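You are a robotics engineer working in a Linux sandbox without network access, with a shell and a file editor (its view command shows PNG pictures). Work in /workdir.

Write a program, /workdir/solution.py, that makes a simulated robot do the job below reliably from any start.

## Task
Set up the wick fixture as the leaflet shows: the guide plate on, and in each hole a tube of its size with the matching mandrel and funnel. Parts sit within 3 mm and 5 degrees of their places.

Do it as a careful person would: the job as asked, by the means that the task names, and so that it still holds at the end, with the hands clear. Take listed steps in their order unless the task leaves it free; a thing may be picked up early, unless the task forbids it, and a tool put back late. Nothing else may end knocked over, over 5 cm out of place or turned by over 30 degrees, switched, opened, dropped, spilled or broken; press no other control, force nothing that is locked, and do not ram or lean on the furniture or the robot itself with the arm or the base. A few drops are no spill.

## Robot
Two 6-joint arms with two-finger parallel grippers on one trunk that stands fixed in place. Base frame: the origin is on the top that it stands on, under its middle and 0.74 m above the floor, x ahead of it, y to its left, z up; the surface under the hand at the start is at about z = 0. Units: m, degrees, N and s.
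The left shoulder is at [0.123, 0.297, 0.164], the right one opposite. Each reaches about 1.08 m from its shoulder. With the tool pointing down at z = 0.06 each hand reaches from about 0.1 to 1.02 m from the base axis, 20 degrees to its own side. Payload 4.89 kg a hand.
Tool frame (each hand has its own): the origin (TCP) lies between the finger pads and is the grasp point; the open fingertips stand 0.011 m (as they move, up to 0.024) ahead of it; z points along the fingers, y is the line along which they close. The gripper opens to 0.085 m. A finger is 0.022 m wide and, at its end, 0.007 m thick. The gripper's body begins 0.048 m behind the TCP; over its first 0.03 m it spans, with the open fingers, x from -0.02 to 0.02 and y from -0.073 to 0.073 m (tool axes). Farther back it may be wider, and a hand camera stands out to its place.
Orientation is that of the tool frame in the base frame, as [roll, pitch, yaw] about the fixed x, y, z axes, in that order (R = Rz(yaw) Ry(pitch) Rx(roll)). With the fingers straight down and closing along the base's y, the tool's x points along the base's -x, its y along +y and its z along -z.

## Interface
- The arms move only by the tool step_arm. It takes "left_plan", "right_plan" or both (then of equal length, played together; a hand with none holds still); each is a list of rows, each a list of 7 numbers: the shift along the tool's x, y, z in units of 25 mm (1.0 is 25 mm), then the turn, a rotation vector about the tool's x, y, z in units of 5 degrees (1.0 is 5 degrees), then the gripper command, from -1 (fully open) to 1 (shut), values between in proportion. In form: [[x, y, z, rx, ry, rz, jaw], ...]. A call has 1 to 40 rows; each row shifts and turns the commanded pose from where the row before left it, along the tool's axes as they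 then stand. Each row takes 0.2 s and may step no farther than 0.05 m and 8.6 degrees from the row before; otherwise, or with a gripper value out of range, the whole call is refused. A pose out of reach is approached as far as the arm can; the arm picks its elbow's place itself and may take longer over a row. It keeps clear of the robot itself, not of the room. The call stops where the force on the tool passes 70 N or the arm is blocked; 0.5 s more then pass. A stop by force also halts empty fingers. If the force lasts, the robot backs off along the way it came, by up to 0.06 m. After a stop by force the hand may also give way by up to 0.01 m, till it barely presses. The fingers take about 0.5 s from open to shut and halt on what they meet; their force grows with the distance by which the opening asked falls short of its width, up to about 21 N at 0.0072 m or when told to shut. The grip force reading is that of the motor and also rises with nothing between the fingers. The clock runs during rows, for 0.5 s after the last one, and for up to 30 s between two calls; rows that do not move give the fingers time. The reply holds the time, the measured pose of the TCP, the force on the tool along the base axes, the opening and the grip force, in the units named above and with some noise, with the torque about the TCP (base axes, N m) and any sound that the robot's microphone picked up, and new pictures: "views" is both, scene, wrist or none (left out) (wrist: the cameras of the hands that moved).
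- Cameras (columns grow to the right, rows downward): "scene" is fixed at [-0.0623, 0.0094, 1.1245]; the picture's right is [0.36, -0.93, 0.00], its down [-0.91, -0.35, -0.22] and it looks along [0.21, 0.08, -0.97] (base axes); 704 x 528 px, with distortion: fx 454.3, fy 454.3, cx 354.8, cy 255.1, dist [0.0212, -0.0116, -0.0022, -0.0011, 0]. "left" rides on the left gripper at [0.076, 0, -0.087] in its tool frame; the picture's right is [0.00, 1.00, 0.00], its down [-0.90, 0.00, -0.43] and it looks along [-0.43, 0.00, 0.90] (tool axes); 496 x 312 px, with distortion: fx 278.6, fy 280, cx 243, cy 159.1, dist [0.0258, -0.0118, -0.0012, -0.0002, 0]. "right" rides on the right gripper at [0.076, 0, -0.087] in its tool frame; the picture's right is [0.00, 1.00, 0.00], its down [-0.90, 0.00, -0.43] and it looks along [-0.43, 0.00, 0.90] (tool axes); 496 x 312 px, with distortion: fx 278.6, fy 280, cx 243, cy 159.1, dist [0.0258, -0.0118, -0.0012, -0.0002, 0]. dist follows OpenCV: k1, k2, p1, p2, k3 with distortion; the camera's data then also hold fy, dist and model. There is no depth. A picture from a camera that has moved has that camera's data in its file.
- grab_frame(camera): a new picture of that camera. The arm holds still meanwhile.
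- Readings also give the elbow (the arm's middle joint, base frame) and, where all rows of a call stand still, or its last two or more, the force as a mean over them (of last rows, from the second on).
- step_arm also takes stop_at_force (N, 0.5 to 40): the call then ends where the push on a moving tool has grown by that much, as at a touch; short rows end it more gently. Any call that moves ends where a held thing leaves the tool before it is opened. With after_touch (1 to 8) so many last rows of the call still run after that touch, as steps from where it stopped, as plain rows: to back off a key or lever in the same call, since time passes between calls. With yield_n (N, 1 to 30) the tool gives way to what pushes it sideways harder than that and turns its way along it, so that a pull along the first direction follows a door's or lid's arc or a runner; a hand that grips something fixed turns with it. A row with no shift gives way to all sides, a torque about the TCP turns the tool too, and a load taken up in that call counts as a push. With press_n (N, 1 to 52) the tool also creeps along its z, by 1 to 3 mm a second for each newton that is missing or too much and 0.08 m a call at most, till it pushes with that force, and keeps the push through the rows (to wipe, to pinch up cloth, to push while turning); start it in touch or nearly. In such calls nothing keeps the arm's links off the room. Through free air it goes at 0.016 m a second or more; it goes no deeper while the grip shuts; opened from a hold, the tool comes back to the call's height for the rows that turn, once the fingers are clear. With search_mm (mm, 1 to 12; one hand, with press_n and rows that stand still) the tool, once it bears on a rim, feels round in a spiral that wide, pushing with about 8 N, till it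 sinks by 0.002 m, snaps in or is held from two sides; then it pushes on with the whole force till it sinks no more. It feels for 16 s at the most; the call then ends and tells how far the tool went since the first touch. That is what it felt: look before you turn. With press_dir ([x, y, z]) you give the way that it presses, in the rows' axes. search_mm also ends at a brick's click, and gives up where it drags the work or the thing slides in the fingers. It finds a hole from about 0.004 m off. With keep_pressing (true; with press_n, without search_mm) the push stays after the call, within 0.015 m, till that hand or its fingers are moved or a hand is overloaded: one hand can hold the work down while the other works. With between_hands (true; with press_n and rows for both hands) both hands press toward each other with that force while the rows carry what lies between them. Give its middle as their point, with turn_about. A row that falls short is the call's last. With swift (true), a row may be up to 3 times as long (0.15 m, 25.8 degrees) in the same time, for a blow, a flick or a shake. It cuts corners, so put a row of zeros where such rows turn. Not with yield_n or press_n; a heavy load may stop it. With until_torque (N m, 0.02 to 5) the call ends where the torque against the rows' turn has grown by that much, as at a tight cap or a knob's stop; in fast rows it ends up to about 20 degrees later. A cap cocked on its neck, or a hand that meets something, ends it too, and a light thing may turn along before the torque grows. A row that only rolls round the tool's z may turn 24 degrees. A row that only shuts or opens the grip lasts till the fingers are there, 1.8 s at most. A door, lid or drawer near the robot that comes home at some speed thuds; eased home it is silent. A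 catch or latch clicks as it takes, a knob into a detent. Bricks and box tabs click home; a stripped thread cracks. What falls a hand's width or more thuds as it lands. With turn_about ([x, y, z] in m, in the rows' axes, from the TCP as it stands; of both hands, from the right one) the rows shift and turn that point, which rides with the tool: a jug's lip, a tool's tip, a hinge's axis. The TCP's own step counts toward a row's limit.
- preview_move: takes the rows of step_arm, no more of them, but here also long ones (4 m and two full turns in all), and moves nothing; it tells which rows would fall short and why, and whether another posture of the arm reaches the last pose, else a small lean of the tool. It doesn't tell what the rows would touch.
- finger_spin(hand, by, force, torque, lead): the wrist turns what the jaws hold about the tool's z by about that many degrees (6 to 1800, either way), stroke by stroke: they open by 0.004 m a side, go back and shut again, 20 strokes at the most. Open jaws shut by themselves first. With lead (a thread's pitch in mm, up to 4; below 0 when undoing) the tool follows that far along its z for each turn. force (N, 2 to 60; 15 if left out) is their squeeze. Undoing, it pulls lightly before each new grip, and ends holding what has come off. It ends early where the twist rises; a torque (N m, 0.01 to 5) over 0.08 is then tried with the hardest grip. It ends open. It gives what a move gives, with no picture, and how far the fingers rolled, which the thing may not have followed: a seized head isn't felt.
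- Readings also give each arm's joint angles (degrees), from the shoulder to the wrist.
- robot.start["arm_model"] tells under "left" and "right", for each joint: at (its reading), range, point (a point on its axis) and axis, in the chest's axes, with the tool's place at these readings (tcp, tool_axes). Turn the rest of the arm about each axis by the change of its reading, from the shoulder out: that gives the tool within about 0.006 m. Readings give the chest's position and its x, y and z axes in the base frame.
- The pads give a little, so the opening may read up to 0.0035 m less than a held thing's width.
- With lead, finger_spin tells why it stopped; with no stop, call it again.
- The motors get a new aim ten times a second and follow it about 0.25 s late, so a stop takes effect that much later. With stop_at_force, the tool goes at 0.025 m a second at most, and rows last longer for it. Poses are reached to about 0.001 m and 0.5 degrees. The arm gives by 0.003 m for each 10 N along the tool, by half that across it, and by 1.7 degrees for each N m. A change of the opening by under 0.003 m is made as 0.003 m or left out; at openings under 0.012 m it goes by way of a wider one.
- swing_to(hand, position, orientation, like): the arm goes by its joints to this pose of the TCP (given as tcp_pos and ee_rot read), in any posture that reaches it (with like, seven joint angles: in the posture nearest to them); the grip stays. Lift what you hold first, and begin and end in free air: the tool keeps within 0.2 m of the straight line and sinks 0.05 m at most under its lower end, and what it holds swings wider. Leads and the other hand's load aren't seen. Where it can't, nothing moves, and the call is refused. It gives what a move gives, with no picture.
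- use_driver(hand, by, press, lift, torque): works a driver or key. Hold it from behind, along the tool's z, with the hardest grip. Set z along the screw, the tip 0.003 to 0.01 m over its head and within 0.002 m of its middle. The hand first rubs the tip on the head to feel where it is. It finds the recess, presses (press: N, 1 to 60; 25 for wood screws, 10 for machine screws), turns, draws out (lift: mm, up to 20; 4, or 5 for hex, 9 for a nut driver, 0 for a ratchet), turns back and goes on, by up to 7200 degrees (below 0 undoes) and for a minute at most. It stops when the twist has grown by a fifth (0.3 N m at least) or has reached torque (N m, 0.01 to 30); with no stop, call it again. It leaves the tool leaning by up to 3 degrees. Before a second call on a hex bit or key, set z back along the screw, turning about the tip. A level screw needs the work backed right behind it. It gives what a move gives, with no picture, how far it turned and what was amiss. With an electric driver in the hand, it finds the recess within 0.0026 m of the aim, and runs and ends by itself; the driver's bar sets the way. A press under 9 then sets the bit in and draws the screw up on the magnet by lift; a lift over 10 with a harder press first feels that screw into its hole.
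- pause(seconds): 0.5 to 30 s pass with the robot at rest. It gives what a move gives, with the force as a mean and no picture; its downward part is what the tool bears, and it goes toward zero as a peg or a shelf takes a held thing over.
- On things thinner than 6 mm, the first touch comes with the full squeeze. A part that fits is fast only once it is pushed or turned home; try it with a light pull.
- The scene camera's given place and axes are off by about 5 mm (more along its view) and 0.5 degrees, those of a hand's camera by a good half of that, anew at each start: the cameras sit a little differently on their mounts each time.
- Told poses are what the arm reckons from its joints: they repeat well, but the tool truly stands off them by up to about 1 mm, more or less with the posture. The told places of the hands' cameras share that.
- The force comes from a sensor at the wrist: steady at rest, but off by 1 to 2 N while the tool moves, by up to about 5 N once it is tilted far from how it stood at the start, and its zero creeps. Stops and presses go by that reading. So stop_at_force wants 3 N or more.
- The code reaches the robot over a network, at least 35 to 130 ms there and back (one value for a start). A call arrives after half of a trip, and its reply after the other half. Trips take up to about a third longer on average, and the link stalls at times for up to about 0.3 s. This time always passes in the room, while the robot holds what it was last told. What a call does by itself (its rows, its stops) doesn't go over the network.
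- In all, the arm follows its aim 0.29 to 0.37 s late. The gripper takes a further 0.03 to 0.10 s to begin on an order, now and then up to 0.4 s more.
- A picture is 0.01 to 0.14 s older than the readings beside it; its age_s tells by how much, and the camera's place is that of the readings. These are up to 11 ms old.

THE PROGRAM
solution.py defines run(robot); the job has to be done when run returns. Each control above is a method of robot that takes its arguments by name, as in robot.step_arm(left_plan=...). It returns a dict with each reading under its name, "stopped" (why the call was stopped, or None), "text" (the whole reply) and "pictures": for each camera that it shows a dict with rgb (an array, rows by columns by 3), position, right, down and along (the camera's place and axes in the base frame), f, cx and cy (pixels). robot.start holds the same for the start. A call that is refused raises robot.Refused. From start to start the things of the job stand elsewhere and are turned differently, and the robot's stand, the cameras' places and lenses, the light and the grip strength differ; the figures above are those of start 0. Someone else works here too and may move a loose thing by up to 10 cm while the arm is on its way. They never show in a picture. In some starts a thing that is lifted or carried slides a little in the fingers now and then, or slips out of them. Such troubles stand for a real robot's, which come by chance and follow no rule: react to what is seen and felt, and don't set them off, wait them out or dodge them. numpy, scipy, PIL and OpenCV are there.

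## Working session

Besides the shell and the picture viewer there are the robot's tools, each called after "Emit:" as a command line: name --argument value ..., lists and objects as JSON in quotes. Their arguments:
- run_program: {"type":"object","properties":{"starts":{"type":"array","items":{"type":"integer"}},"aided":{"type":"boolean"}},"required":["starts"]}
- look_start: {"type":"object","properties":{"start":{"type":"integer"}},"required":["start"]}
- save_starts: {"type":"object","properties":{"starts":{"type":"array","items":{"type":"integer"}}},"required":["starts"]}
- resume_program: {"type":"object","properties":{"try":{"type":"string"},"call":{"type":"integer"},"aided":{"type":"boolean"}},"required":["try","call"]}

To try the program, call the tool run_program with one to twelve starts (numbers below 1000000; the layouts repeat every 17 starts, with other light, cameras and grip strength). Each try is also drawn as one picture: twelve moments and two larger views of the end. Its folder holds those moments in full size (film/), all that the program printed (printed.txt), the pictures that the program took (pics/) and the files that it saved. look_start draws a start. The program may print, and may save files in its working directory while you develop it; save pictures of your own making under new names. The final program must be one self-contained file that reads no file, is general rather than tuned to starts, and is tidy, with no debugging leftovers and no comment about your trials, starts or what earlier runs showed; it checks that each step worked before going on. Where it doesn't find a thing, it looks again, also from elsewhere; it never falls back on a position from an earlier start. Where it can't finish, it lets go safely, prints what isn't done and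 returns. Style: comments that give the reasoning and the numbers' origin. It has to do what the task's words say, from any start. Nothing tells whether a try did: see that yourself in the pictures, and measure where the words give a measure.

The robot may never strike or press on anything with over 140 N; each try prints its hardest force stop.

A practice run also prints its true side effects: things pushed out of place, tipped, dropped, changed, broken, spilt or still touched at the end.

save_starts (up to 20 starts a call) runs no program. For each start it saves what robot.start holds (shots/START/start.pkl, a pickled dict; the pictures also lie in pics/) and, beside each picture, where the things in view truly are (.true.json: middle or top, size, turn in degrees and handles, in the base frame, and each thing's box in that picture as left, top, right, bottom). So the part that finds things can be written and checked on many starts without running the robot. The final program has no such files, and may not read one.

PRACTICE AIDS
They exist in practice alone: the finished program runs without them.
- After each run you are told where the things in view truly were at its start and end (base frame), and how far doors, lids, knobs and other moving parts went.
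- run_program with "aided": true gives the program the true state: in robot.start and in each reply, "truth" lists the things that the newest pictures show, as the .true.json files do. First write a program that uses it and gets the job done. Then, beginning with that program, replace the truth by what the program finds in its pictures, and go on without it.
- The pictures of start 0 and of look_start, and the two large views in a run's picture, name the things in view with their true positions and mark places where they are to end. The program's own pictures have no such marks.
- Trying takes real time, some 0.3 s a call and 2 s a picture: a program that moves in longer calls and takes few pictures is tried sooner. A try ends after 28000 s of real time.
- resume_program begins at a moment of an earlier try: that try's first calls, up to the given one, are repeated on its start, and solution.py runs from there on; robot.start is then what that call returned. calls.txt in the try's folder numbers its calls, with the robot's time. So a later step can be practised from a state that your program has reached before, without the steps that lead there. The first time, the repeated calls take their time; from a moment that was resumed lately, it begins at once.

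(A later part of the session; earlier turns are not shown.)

Emit:
run_program --starts '[124,125,126,127,128,129,130,131,132,133,134,135]'

```text
start 124: the program ran to its end; ended at 679 s after 454 calls; force stops 0; side effects: none; picture: runs/056_start124/film.png
truly, at the start (base frame, m): guide plate middle [0.49, 0.275, 0.005], turned 67.0 degrees; wide copper tube middle [0.4, 0.223, 0.06], turned -90.0 degrees; thick mandrel middle [0.4, -0.292, 0.068], turned -90.0 degrees; wide funnel middle [0.515, -0.441, 0.016], turned 10.0 degrees; narrow copper tube middle [0.4, 0.267, 0.06], turned -90.0 degrees; thin mandrel middle [0.4, -0.384, 0.068], turned -90.0 degrees; narrow copper tube middle [0.4, 0.132, 0.06], turned -90.0 degrees; thin mandrel middle [0.401, -0.428, 0.068], turned -90.0 degrees; narrow funnel middle [0.303, -0.309, 0.016], turned 162.0 degrees; wide copper tube middle [0.4, 0.178, 0.06], turned -90.0 degrees; thick mandrel middle [0.4, -0.337, 0.068], turned -90.0 degrees; wide funnel middle [0.41, 0.014, 0.016], turned 40.0 degrees; wick leaflet middle [0.576, -0.099, 0.133], turned -86.0 degrees
truly, at the end (base frame, m): guide plate middle [0.34, -0.08, 0.067], turned -90.0 degrees; wide copper tube middle [0.341, -0.013, 0.063], turned -45.0 degrees; thick mandrel middle [0.341, -0.014, 0.083], turned -90.0 degrees; wide funnel middle [0.34, -0.147, 0.124], turned -37.0 degrees; narrow copper tube middle [0.34, -0.057, 0.063], turned -135.0 degrees; thin mandrel middle [0.34, -0.057, 0.083], turned -91.0 degrees; narrow funnel middle [0.34, -0.102, 0.124], turned -44.0 degrees; narrow copper tube middle [0.34, -0.102, 0.063], turned -136.0 degrees; thin mandrel middle [0.34, -0.102, 0.083], turned -90.0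 degrees; narrow funnel middle [0.34, -0.057, 0.124], turned -138.0 degrees; wide copper tube middle [0.34, -0.147, 0.063], turned 0.0 degrees; thick mandrel middle [0.341, -0.147, 0.083], turned -90.0 degrees; wide funnel middle [0.34, -0.013, 0.124], turned 10.0 degrees
The fixture is set up.

start 125: the program ran to its end; ended at 602 s after 445 calls; force stops 0; side effects: none; picture: runs/056_start125/film.png
truly, at the start (base frame, m): guide plate middle [0.188, 0.098, 0.005], turned -97.0 degrees; wide copper tube middle [0.35, 0.272, 0.06], turned -90.0 degrees; thick mandrel middle [0.35, -0.243, 0.068], turned -90.0 degrees; wide funnel middle [0.127, -0.104, 0.016], turned -38.0 degrees; narrow copper tube middle [0.35, 0.317, 0.06], turned -90.0 degrees; thin mandrel middle [0.35, -0.334, 0.068], turned -90.0 degrees; narrow funnel middle [0.196, -0.096, 0.016], turned -33.0 degrees; narrow copper tube middle [0.35, 0.182, 0.06], turned -90.0 degrees; thin mandrel middle [0.351, -0.378, 0.068], turned -90.0 degrees; narrow funnel middle [0.249, -0.223, 0.016], turned -24.0 degrees; wide copper tube middle [0.35, 0.227, 0.06], turned -90.0 degrees; thick mandrel middle [0.35, -0.288, 0.068], turned -90.0 degrees; wide funnel middle [0.106, 0.009, 0.016], turned -107.0 degrees; wick leaflet middle [0.503, -0.071, 0.133], turned -96.0 degrees
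truly, at the end (base frame, m): guide plate middle [0.29, -0.03, 0.067], turned -90.0 degrees; wide copper tube middle [0.29, 0.038, 0.063], turned -45.0 degrees; thick mandrel middle [0.29, 0.038, 0.083], turned -90.0 degrees; wide funnel middle [0.29, 0.038, 0.124], turned 7.0 degrees; narrow copper tube middle [0.29, -0.008, 0.063], turned -45.0 degrees; thin mandrel middle [0.29, -0.008, 0.083], turned -60.0 degrees; narrow funnel middle [0.291, -0.008, 0.124], turned -94.0 degrees; narrow copper tube middle [0.29, -0.052, 0.063], turned -135.0 degrees; thin mandrel middle [0.29, -0.052, 0.083], turned -120.0 degrees; narrow funnel middle [0.29, -0.052, 0.124], turned -84.0 degrees; wide copper tube middle [0.29, -0.097, 0.063], turned 180.0 degrees; thick mandrel middle [0.29, -0.097, 0.082], turned -60.0 degrees; wide funnel middle [0.29, -0.098, 0.124], turned -63.0 degrees
The fixture is set up.

start 126: the program ran to its end; ended at 687 s after 449 calls; force stops 0; side effects: none; picture: runs/056_start126/film.png
truly, at the start (base frame, m): guide plate middle [0.142, 0.224, 0.005], turned 165.0 degrees; wide copper tube middle [0.4, 0.322, 0.06], turned -90.0 degrees; thick mandrel middle [0.4, -0.193, 0.068], turned -90.0 degrees; wide funnel middle [0.319, -0.234, 0.016], turned -177.0 degrees; narrow copper tube middle [0.4, 0.367, 0.06], turned -90.0 degrees; thin mandrel middle [0.4, -0.284, 0.068], turned -90.0 degrees; narrow funnel middle [0.401, -0.009, 0.016], turned 65.0 degrees; narrow copper tube middle [0.4, 0.232, 0.06], turned -90.0 degrees; thin mandrel middle [0.401, -0.329, 0.068], turned -90.0 degrees; wide copper tube middle [0.4, 0.277, 0.06], turned -90.0 degrees; thick mandrel middle [0.4, -0.238, 0.068],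 turned -90.0 degrees; wide funnel middle [0.108, -0.04, 0.016], turned -141.0 degrees; wick leaflet middle [0.55, 0.129, 0.133], turned -87.0 degrees; starter kit leaflet middle [0.901, -0.5, 0.133], turned 90.0 degrees
truly, at the end (base frame, m): guide plate middle [0.34, 0.02, 0.067], turned 90.0 degrees; wide copper tube middle [0.34, 0.088, 0.063], turned -45.0 degrees; thick mandrel middle [0.339, 0.089, 0.083], turned -90.0 degrees; wide funnel middle [0.339, 0.088, 0.124], turned 136.0 degrees; narrow copper tube middle [0.34, 0.043, 0.063], turned -45.0 degrees; thin mandrel middle [0.34, 0.044, 0.083], turned -120.0 degrees; narrow funnel middle [0.341, 0.043, 0.124], turned -24.0 degrees; narrow copper tube middle [0.34, -0.003, 0.063], turned -135.0 degrees; thin mandrel middle [0.339, -0.003, 0.083], turned -120.0 degrees; narrow funnel middle [0.34, -0.003, 0.124], turned -26.0 degrees; wide copper tube middle [0.34, -0.047, 0.063], turned -90.0 degrees; thick mandrel middle [0.34, -0.047, 0.082], turned -120.0 degrees; wide funnel middle [0.34, -0.047, 0.124], turned 174.0 degrees
The fixture is set up.

start 127: the program ran to its end; ended at 636 s after 453 calls; force stops 0; side effects: none; picture: runs/056_start127/film.png
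truly, at the start (base frame, m): guide plate middle [0.141, 0.161, 0.005], turned 91.0 degrees; wide copper tube middle [0.4, 0.272, 0.06], turned -90.0 degrees; thick mandrel middle [0.4, -0.243, 0.068], turned -90.0 degrees; wide funnel middle [0.414, -0.11, 0.016], turned -82.0 degrees; narrow copper tube middle [0.4, 0.317, 0.06], turned -90.0 degrees; thin mandrel middle [0.4, -0.334, 0.068], turned -90.0 degrees; narrow funnel middle [0.285, 0.163, 0.016], turned 98.0 degrees; narrow copper tube middle [0.4, 0.182, 0.06], turned -90.0 degrees; thin mandrel middle [0.401, -0.379, 0.068], turned -90.0 degrees; narrow funnel middle [0.243, -0.067, 0.016], turned -57.0 degrees; wide copper tube middle [0.4, 0.227, 0.06], turned -90.0 degrees; thick mandrel middle [0.4, -0.288, 0.068], turned -90.0 degrees; wide funnel middle [0.417, 0.029, 0.016], turned 84.0 degrees; wick leaflet middle [0.574, -0.082, 0.133], turned -96.0 degrees
truly, at the end (base frame, m): guide plate middle [0.34, -0.03, 0.067], turned 90.0 degrees; wide copper tube middle [0.34, 0.037, 0.063], turned -135.0 degrees; thick mandrel middle [0.341, 0.037, 0.083], turned -90.0 degrees; wide funnel middle [0.34, -0.098, 0.124], turned -154.0 degrees; narrow copper tube middle [0.34, -0.008, 0.063], turned -146.0 degrees; thin mandrel middle [0.34, -0.008, 0.083], turned -105.0 degrees; narrow funnel middle [0.34, -0.052, 0.124], turned 50.0 degrees; narrow copper tube middle [0.34, -0.052, 0.063], turned -135.0 degrees; thin mandrel middle [0.34, -0.052, 0.083], turned -105.0 degrees; narrow funnel middle [0.34, -0.008, 0.124], turned -117.0 degrees; wide copper tube middle [0.34, -0.098, 0.063], turned -91.0 degrees; thick mandrel middle [0.34, -0.098, 0.082], turned -75.0 degrees; wide funnel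 middle [0.34, 0.037, 0.124], turned 84.0 degrees
The fixture is set up.

start 128: the program ran to its end; ended at 721 s after 466 calls; force stops 0; side effects: none; picture: runs/056_start128/film.png
truly, at the start (base frame, m): guide plate middle [0.05, 0.255, 0.005], turned -40.0 degrees; wide copper tube middle [0.25, 0.323, 0.06], turned -90.0 degrees; thick mandrel middle [0.25, -0.192, 0.068], turned -90.0 degrees; wide funnel middle [0.069, -0.139, 0.016], turned 156.0 degrees; thin mandrel middle [0.25, -0.284, 0.068], turned -90.0 degrees; narrow funnel middle [0.105, -0.039, 0.016], turned -125.0 degrees; narrow copper tube middle [0.25, 0.232, 0.06], turned -90.0 degrees; thin mandrel middle [0.251, -0.328, 0.068], turned -90.0 degrees; narrow funnel middle [0.323, -0.234, 0.016], turned -92.0 degrees; wide copper tube middle [0.25, 0.278, 0.06], turned -90.0 degrees; thick mandrel middle [0.25, -0.237, 0.068], turned -90.0 degrees; wide funnel middle [0.132, -0.151, 0.016], turned 161.0 degrees; starter kit leaflet middle [0.751, -0.5, 0.133], turned 90.0 degrees; wick leaflet middle [0.407, 0.117, 0.133], turned -91.0 degrees
truly, at the end (base frame, m): guide plate middle [0.19, 0.02, 0.067], turned -90.0 degrees; wide copper tube middle [0.19, 0.088, 0.063], turned -45.0 degrees; thick mandrel middle [0.19, 0.088, 0.082], turned -90.0 degrees; wide funnel middle [0.19, -0.047, 0.124], turned -159.0 degrees; narrow copper tube middle [0.19, 0.042, 0.063], turned 75.0 degrees; thin mandrel middle [0.19, 0.042, 0.083], turned -90.0 degrees; narrow funnel middle [0.19, -0.003, 0.124], turned -19.0 degrees; narrow copper tube middle [0.19, -0.003, 0.063], turned -135.0 degrees; thin mandrel middle [0.19, -0.003, 0.083], turned -90.0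 degrees; narrow funnel middle [0.189, 0.042, 0.124], turned -33.0 degrees; wide copper tube middle [0.19, -0.048, 0.063], turned -91.0 degrees; thick mandrel middle [0.19, -0.047, 0.083], turned -75.0 degrees; wide funnel middle [0.19, 0.088, 0.124], turned -155.0 degrees; starter kit leaflet middle [0.751, -0.5, 0.133], turned 90.0 degrees
The fixture is set up.

start 129: the program ran to its end; ended at 676 s after 455 calls; force stops 0; side effects: none; picture: runs/056_start129/film.png
truly, at the start (base frame, m): guide plate middle [0.333, 0.568, 0.005], turned -177.0 degrees; wide copper tube middle [0.4, 0.423, 0.06], turned -90.0 degrees; thick mandrel middle [0.4, -0.092, 0.068], turned -90.0 degrees; wide funnel middle [0.085, -0.038, 0.016], turned -29.0 degrees; narrow copper tube middle [0.4, 0.467, 0.06], turned -90.0 degrees; thin mandrel middle [0.4, -0.184, 0.068], turned -90.0 degrees; narrow funnel middle [0.418, 0.037, 0.016], turned 112.0 degrees; narrow copper tube middle [0.4, 0.332, 0.06], turned -90.0 degrees; thin mandrel middle [0.401, -0.228, 0.068], turned -90.0 degrees; narrow funnel middle [0.556, -0.138, 0.016], turned 37.0 degrees; wide copper tube middle [0.4, 0.378, 0.06], turned -90.0 degrees; thick mandrel middle [0.4, -0.137, 0.068], turned -90.0 degrees; wide funnel middle [0.221, 0.187, 0.016], turned 86.0 degrees; wick leaflet middle [0.579, 0.107, 0.133], turned -90.0 degrees
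truly, at the end (base frame, m): guide plate middle [0.34, 0.12, 0.067], turned 90.0 degrees; wide copper tube middle [0.34, 0.188, 0.063], turned -135.0 degrees; thick mandrel middle [0.34, 0.188, 0.082], turned -90.0 degrees; wide funnel middle [0.34, 0.053, 0.124], turned -58.0 degrees; narrow copper tube middle [0.34, 0.143, 0.063], turned -135.0 degrees; thin mandrel middle [0.341, 0.143, 0.083], turned -60.0 degrees; narrow funnel middle [0.34, 0.143, 0.124], turned 141.0 degrees; narrow copper tube middle [0.34, 0.098, 0.063], turned -135.0 degrees; thin mandrel middle [0.34, 0.099, 0.083], turned -120.0 degrees; narrow funnel middle [0.341, 0.098, 0.124], turned 7.0 degrees; wide copper tube middle [0.34, 0.053, 0.063], turned -89.0 degrees; thick mandrel middle [0.34, 0.054, 0.082], turned -59.0 degrees; wide funnel middle [0.34, 0.188, 0.124], turned 41.0 degrees
The fixture is set up.

start 130: the program ran to its end; ended at 640 s after 441 calls; force stops 0; side effects: none; picture: runs/056_start130/film.png
truly, at the start (base frame, m): guide plate middle [0.111, 0.217, 0.005], turned 155.0 degrees; wide copper tube middle [0.35, 0.373, 0.06], turned -90.0 degrees; thick mandrel middle [0.35, -0.142, 0.068], turned -90.0 degrees; wide funnel middle [0.059, -0.067, 0.016], turned -110.0 degrees; narrow copper tube middle [0.35, 0.417, 0.06], turned -90.0 degrees; thin mandrel middle [0.35, -0.234, 0.068], turned -90.0 degrees; narrow funnel middle [0.238, -0.296, 0.016], turned 120.0 degrees; narrow copper tube middle [0.35, 0.282, 0.06], turned -90.0 degrees; thin mandrel middle [0.351, -0.278, 0.068], turned -90.0 degrees; narrow funnel middle [0.316, -0.371, 0.016], turned 6.0 degrees; wide copper tube middle [0.35, 0.328, 0.06], turned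 -90.0 degrees; thick mandrel middle [0.35, -0.187, 0.068], turned -90.0 degrees; wide funnel middle [0.358, -0.062, 0.016], turned -165.0 degrees; wick leaflet middle [0.528, 0.071, 0.133], turned -92.0 degrees; starter kit leaflet middle [0.851, -0.45, 0.133], turned 90.0 degrees
truly, at the end (base frame, m): guide plate middle [0.29, 0.07, 0.067], turned 90.0 degrees; wide copper tube middle [0.29, 0.138, 0.063], turned -45.0 degrees; thick mandrel middle [0.289, 0.138, 0.082], turned -90.0 degrees; wide funnel middle [0.289, 0.002, 0.124], turned -4.0 degrees; narrow copper tube middle [0.289, 0.093, 0.063], turned -135.0 degrees; thin mandrel middle [0.289, 0.092, 0.083], turned -90.0 degrees; narrow funnel middle [0.289, 0.093, 0.124], turned 59.0 degrees; narrow copper tube middle [0.29, 0.047, 0.063], turned -135.0 degrees; thin mandrel middle [0.29, 0.047, 0.083], turned -90.0 degrees; narrow funnel middle [0.29, 0.047, 0.124], turned 64.0 degrees; wide copper tube middle [0.29, 0.002, 0.063], turned -1.0 degrees; thick mandrel middle [0.289, 0.002, 0.083], turned -90.0 degrees; wide funnel middle [0.289, 0.138, 0.124], turned 150.0 degrees
The fixture is set up.

start 131: the program ran to its end; ended at 748 s after 485 calls; force stops 0; side effects: none; picture: runs/056_start131/film.png
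truly, at the start (base frame, m): guide plate middle [0.13, 0.183, 0.005], turned -124.0 degrees; wide copper tube middle [0.35, 0.223, 0.06], turned -90.0 degrees; thick mandrel middle [0.35, -0.292, 0.068], turned -90.0 degrees; wide funnel middle [0.167, -0.167, 0.016], turned 126.0 degrees; narrow copper tube middle [0.35, 0.267, 0.06], turned -90.0 degrees; thin mandrel middle [0.35, -0.384, 0.068], turned -90.0 degrees; narrow funnel middle [0.234, -0.12, 0.016], turned 82.0 degrees; narrow copper tube middle [0.35, 0.132, 0.06], turned -90.0 degrees; thin mandrel middle [0.351, -0.428, 0.068], turned -90.0 degrees; narrow funnel middle [0.371, -0.207, 0.016], turned 164.0 degrees; wide copper tube middle [0.35, 0.178, 0.06], turned -90.0 degrees; thick mandrel middle [0.35, -0.337, 0.068], turned -90.0 degrees; wide funnel middle [0.158, -0.038, 0.016], turned -138.0 degrees; wick leaflet middle [0.544, -0.08, 0.133], turned -90.0 degrees
truly, at the end (base frame, m): guide plate middle [0.29, -0.08, 0.067], turned 90.0 degrees; wide copper tube middle [0.29, -0.013, 0.063], turned -45.0 degrees; thick mandrel middle [0.289, -0.012, 0.082], turned -90.0 degrees; wide funnel middle [0.29, -0.148, 0.124], turned 171.0 degrees; narrow copper tube middle [0.29, -0.058, 0.063], turned -46.0 degrees; thin mandrel middle [0.289, -0.058, 0.083], turned -120.0 degrees; narrow funnel middle [0.289, -0.058, 0.124], turned 138.0 degrees; narrow copper tube middle [0.29, -0.103, 0.063], turned -135.0 degrees; thin mandrel middle [0.289, -0.103, 0.083], turned -120.0 degrees; narrow funnel middle [0.289, -0.102, 0.124], turned -119.0 degrees; wide copper tube middle [0.29, -0.148, 0.063], turned -75.0 degrees; thick mandrel middle [0.289, -0.147, 0.082], turned -120.0 degrees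; wide funnel middle [0.29, -0.012, 0.124], turned -98.0 degrees
The fixture is set up.

start 132: the program ran to its end; ended at 683 s after 467 calls; force stops 0; side effects: none; picture: runs/056_start132/film.png
truly, at the start (base frame, m): guide plate middle [0.193, 0.368, 0.005], turned -72.0 degrees; wide copper tube middle [0.4, 0.372, 0.06], turned -90.0 degrees; thick mandrel middle [0.4, -0.143, 0.068], turned -90.0 degrees; wide funnel middle [0.291, -0.171, 0.016], turned 137.0 degrees; narrow copper tube middle [0.4, 0.417, 0.06], turned -90.0 degrees; thin mandrel middle [0.4, -0.234, 0.068], turned -90.0 degrees; narrow funnel middle [0.304, -0.282, 0.016], turned 140.0 degrees; narrow copper tube middle [0.4, 0.282, 0.06], turned -90.0 degrees; thin mandrel middle [0.401, -0.279, 0.068], turned -90.0 degrees; narrow funnel middle [0.228, -0.098, 0.016], turned 175.0 degrees; wide copper tube middle [0.4, 0.327, 0.06], turned -90.0 degrees; thick mandrel middle [0.4, -0.188, 0.068], turned -90.0 degrees; wide funnel middle [0.267, 0.056, 0.016], turned 45.0 degrees; wick leaflet middle [0.57, 0.052, 0.133], turned -84.0 degrees
truly, at the end (base frame, m): guide plate middle [0.34, 0.07, 0.067], turned -90.0 degrees; wide copper tube middle [0.34, 0.137, 0.063], turned -135.0 degrees; thick mandrel middle [0.34, 0.136, 0.083], turned -90.0 degrees; wide funnel middle [0.34, 0.002, 0.124], turned 100.0 degrees; narrow copper tube middle [0.34, 0.092, 0.063], turned -45.0 degrees; thin mandrel middle [0.34, 0.091, 0.083], turned -90.0 degrees; narrow funnel middle [0.34, 0.092, 0.124], turned 85.0 degrees; narrow copper tube middle [0.34, 0.047, 0.063], turned -135.0 degrees; thin mandrel middle [0.339, 0.046, 0.083], turned -90.0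 degrees; narrow funnel middle [0.339, 0.047, 0.124], turned -123.0 degrees; wide copper tube middle [0.34, 0.002, 0.063], turned -179.0 degrees; thick mandrel middle [0.34, 0.002, 0.082], turned -90.0 degrees; wide funnel middle [0.34, 0.137, 0.124], turned 89.0 degrees
The fixture is set up.

start 133: the program ran to its end; ended at 765 s after 487 calls; force stops 0; side effects: none; picture: runs/056_start133/film.png
truly, at the start (base frame, m): guide plate middle [0.198, 0.422, 0.005], turned -122.0 degrees; wide copper tube middle [0.35, 0.372, 0.06], turned -90.0 degrees; thick mandrel middle [0.35, -0.143, 0.068], turned -90.0 degrees; wide funnel middle [0.272, -0.162, 0.016], turned 19.0 degrees; narrow copper tube middle [0.35, 0.417, 0.06], turned -90.0 degrees; thin mandrel middle [0.35, -0.234, 0.068], turned -90.0 degrees; narrow funnel middle [0.128, -0.263, 0.016], turned 169.0 degrees; narrow copper tube middle [0.35, 0.282, 0.06], turned -90.0 degrees; thin mandrel middle [0.351, -0.278, 0.068], turned -90.0 degrees; narrow funnel middle [0.19, -0.231, 0.016], turned -153.0 degrees; wide copper tube middle [0.35, 0.327, 0.06], turned -90.0 degrees; thick mandrel middle [0.35, -0.188, 0.068], turned -90.0 degrees; wide funnel middle [0.137, 0.087, 0.016], turned 119.0 degrees; wick leaflet middle [0.54, 0.017, 0.133], turned -90.0 degrees
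truly, at the end (base frame, m): guide plate middle [0.29, 0.07, 0.067], turned 90.0 degrees; wide copper tube middle [0.29, 0.138, 0.063], turned -135.0 degrees; thick mandrel middle [0.29, 0.138, 0.082], turned -90.0 degrees; wide funnel middle [0.29, 0.137, 0.124], turned 64.0 degrees; narrow copper tube middle [0.29, 0.092, 0.063], turned -45.0 degrees; thin mandrel middle [0.291, 0.092, 0.083], turned -90.0 degrees; narrow funnel middle [0.291, 0.047, 0.124], turned 155.0 degrees; narrow copper tube middle [0.291, 0.047, 0.063], turned -135.0 degrees; thin mandrel middle [0.291, 0.047, 0.083], turned -90.0 degrees; narrow funnel middle [0.29, 0.092, 0.124], turned -93.0 degrees; wide copper tube middle [0.29, 0.002, 0.063], turned 0.0 degrees; thick mandrel middle [0.29, 0.002, 0.082], turned -90.0 degrees; wide funnel middle [0.29, 0.002, 0.124], turned 163.0 degrees
The fixture is set up.

start 134: the program ran to its end; ended at 817 s after 595 calls; force stops 0; side effects: none; picture: runs/056_start134/film.png
truly, at the start (base frame, m): guide plate middle [0.154, 0.123, 0.005], turned 127.0 degrees; wide copper tube middle [0.35, 0.272, 0.06], turned -90.0 degrees; thick mandrel middle [0.35, -0.243, 0.068], turned -90.0 degrees; wide funnel middle [0.405, -0.13, 0.016], turned 103.0 degrees; narrow copper tube middle [0.35, 0.317, 0.06], turned -90.0 degrees; thin mandrel middle [0.35, -0.334, 0.068], turned -90.0 degrees; narrow funnel middle [0.353, -0.453, 0.016], turned -115.0 degrees; narrow copper tube middle [0.35, 0.182, 0.06], turned -90.0 degrees; thin mandrel middle [0.351, -0.378, 0.068], turned -90.0 degrees; narrow funnel middle [0.279, -0.247, 0.016], turned 145.0 degrees; wide copper tube middle [0.35, 0.227, 0.06],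 turned -90.0 degrees; thick mandrel middle [0.35, -0.288, 0.068], turned -90.0 degrees; wide funnel middle [0.153, -0.105, 0.016], turned 61.0 degrees; wick leaflet middle [0.541, -0.039, 0.133], turned -89.0 degrees; starter kit leaflet middle [0.851, -0.55, 0.133], turned 90.0 degrees
truly, at the end (base frame, m): guide plate middle [0.29, -0.03, 0.067], turned -90.0 degrees; wide copper tube middle [0.29, 0.037, 0.063], turned -45.0 degrees; thick mandrel middle [0.29, 0.038, 0.082], turned -91.0 degrees; wide funnel middle [0.29, 0.038, 0.124], turned 33.0 degrees; narrow copper tube middle [0.29, -0.008, 0.063], turned -135.0 degrees; thin mandrel middle [0.29, -0.009, 0.083], turned -75.0 degrees; narrow funnel middle [0.29, -0.008, 0.124], turned -35.0 degrees; narrow copper tube middle [0.29, -0.052, 0.063], turned -135.0 degrees; thin mandrel middle [0.29, -0.053, 0.083], turned -75.0 degrees; narrow funnel middle [0.29, -0.052, 0.124], turned 129.0 degrees; wide copper tube middle [0.29, -0.098, 0.063], turned -176.0 degrees; thick mandrel middle [0.289, -0.097, 0.083], turned -105.0 degrees; wide funnel middle [0.29, -0.097, 0.124], turned 27.0 degrees
narrow funnel: stopped in row 9 (right hand): the held thing left the tool; the commanded pose is now the measured one
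narrow funnel: the narrow funnel is not where it was
The fixture is set up.

start 135: the program ran to its end; ended at 703 s after 457 calls; force stops 0; side effects: none; picture: runs/056_start135/film.png
truly, at the start (base frame, m): guide plate middle [0.072, 0.177, 0.005], turned 168.0 degrees; wide copper tube middle [0.35, 0.322, 0.06], turned -90.0 degrees; thick mandrel middle [0.35, -0.193, 0.068], turned -90.0 degrees; wide funnel middle [0.363, -0.054, 0.016], turned -49.0 degrees; narrow copper tube middle [0.35, 0.367, 0.06], turned -90.0 degrees; thin mandrel middle [0.35, -0.284, 0.068], turned -90.0 degrees; narrow funnel middle [0.191, 0.065, 0.016], turned -173.0 degrees; narrow copper tube middle [0.35, 0.232, 0.06], turned -90.0 degrees; thin mandrel middle [0.351, -0.328, 0.068], turned -90.0 degrees; narrow funnel middle [0.281, -0.317, 0.016], turned -80.0 degrees; wide copper tube middle [0.35, 0.277, 0.06], turned -90.0 degrees; thick mandrel middle [0.35, -0.238, 0.068], turned -90.0 degrees; wide funnel middle [0.114, 0.008, 0.016], turned 85.0 degrees; wick leaflet middle [0.52, 0.084, 0.133], turned -94.0 degrees; starter kit leaflet middle [0.851, -0.5, 0.133], turned 90.0 degrees
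truly, at the end (base frame, m): guide plate middle [0.29, 0.02, 0.067], turned -90.0 degrees; wide copper tube middle [0.29, 0.087, 0.063], turned -44.0 degrees; thick mandrel middle [0.289, 0.087, 0.082], turned -89.0 degrees; wide funnel middle [0.29, 0.087, 0.124], turned -30.0 degrees; narrow copper tube middle [0.29, 0.042, 0.063], turned -135.0 degrees; thin mandrel middle [0.289, 0.042, 0.083], turned -120.0 degrees; narrow funnel middle [0.289, 0.042, 0.124], turned 126.0 degrees; narrow copper tube middle [0.29, -0.002, 0.063], turned -135.0 degrees; thin mandrel middle [0.29, -0.002, 0.083], turned -115.0 degrees; narrow funnel middle [0.29, -0.002, 0.124], turned -16.0 degrees; thick mandrel middle [0.291, -0.047, 0.083], turned -120.0 degrees; wide funnel middle [0.29, -0.047, 0.124], turned 39.0 degrees
The fixture is set up.
```

```bash
cd /workdir && cmp solution.py tmp/final_055_candidate.py && cmp solution.py runs/056_start135/solution.py && echo same; ls runs/056_start135 runs/056_start135/film; ls runs/056_start135/pics | tail -8; for s in 124 125 126 127 128 129 130 131 132 133 134 135; do echo "$s: $(cat runs/056_start$s/printed.txt | tr '\n' '|' | cut -c1-260)"; done
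```

```text
same
runs/056_start135:
calls.txt
film
film.png
pics
printed.txt
solution.py

runs/056_start135/film:
00_0s.png
01_25s.png
02_60s.png
03_87s.png
04_111s.png
05_164s.png
06_213s.png
07_307s.png
08_386s.png
09_479s.png
10_662s.png
11_703s.png
494_right.json
494_right.png
495_left.json
495_left.png
500_left.json
500_left.png
501_right.json
501_right.png
124: The fixture is set up.|
125: The fixture is set up.|
126: The fixture is set up.|
127: The fixture is set up.|
128: The fixture is set up.|
129: The fixture is set up.|
130: The fixture is set up.|
131: The fixture is set up.|
132: The fixture is set up.|
133: The fixture is set up.|
134: narrow funnel: stopped in row 9 (right hand): the held thing left the tool; the commanded pose is now the measured one|narrow funnel: the narrow funnel is not where it was|The fixture is set up.|
135: The fixture is set up.|
```

View /workdir/runs/056_start135/film.png

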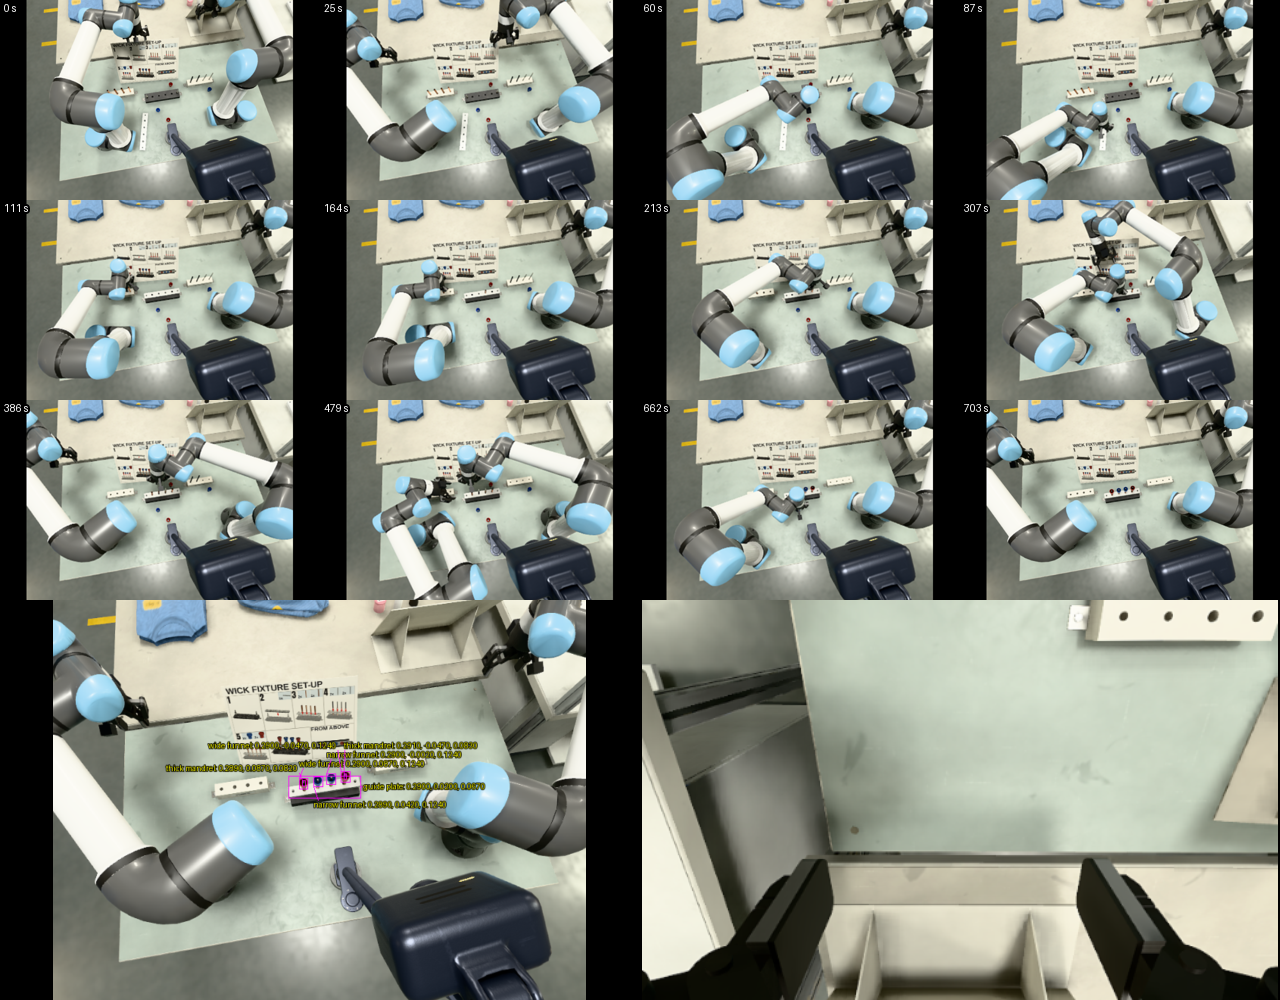

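View /workdir/runs/056_start134/film.png

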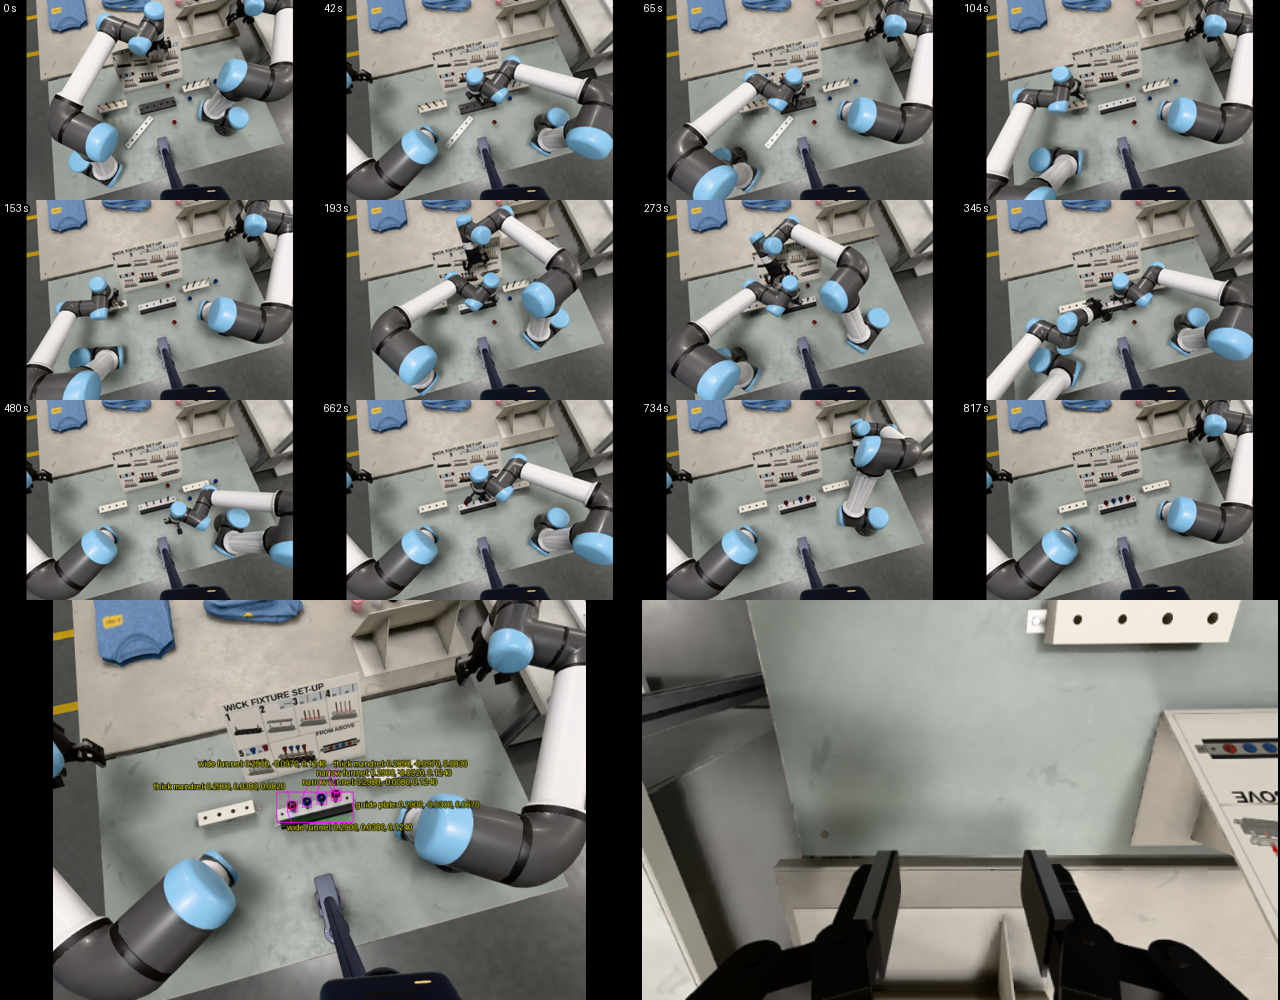

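```bash
cd /workdir && python - <<'E'
from PIL import Image
import glob
ims=[]
for s in (135,134):
    fs=sorted(glob.glob(f'runs/056_start{s}/pics/*.png'))[-4:]
    print(fs)
    ims+= [Image.open(f).convert('RGB') for f in fs]
w,h=ims[0].size
M=Image.new('RGB',(w*4,h*2))
for i,im in enumerate(ims): M.paste(im.resize((w,h)),((i%4)*w,(i//4)*h))
M.save('tmp/end_134_135.png')
E
grep -n -i 'left the tool' -B6 -A3 runs/056_start134/calls.txt | cut -c1-170 | head -30
```

```text
['runs/056_start135/pics/494_right.png', 'runs/056_start135/pics/495_left.png', 'runs/056_start135/pics/500_left.png', 'runs/056_start135/pics/501_right.png']
['runs/056_start134/pics/634_left.png', 'runs/056_start134/pics/635_right.png', 'runs/056_start134/pics/641_left.png', 'runs/056_start134/pics/642_right.png']
```

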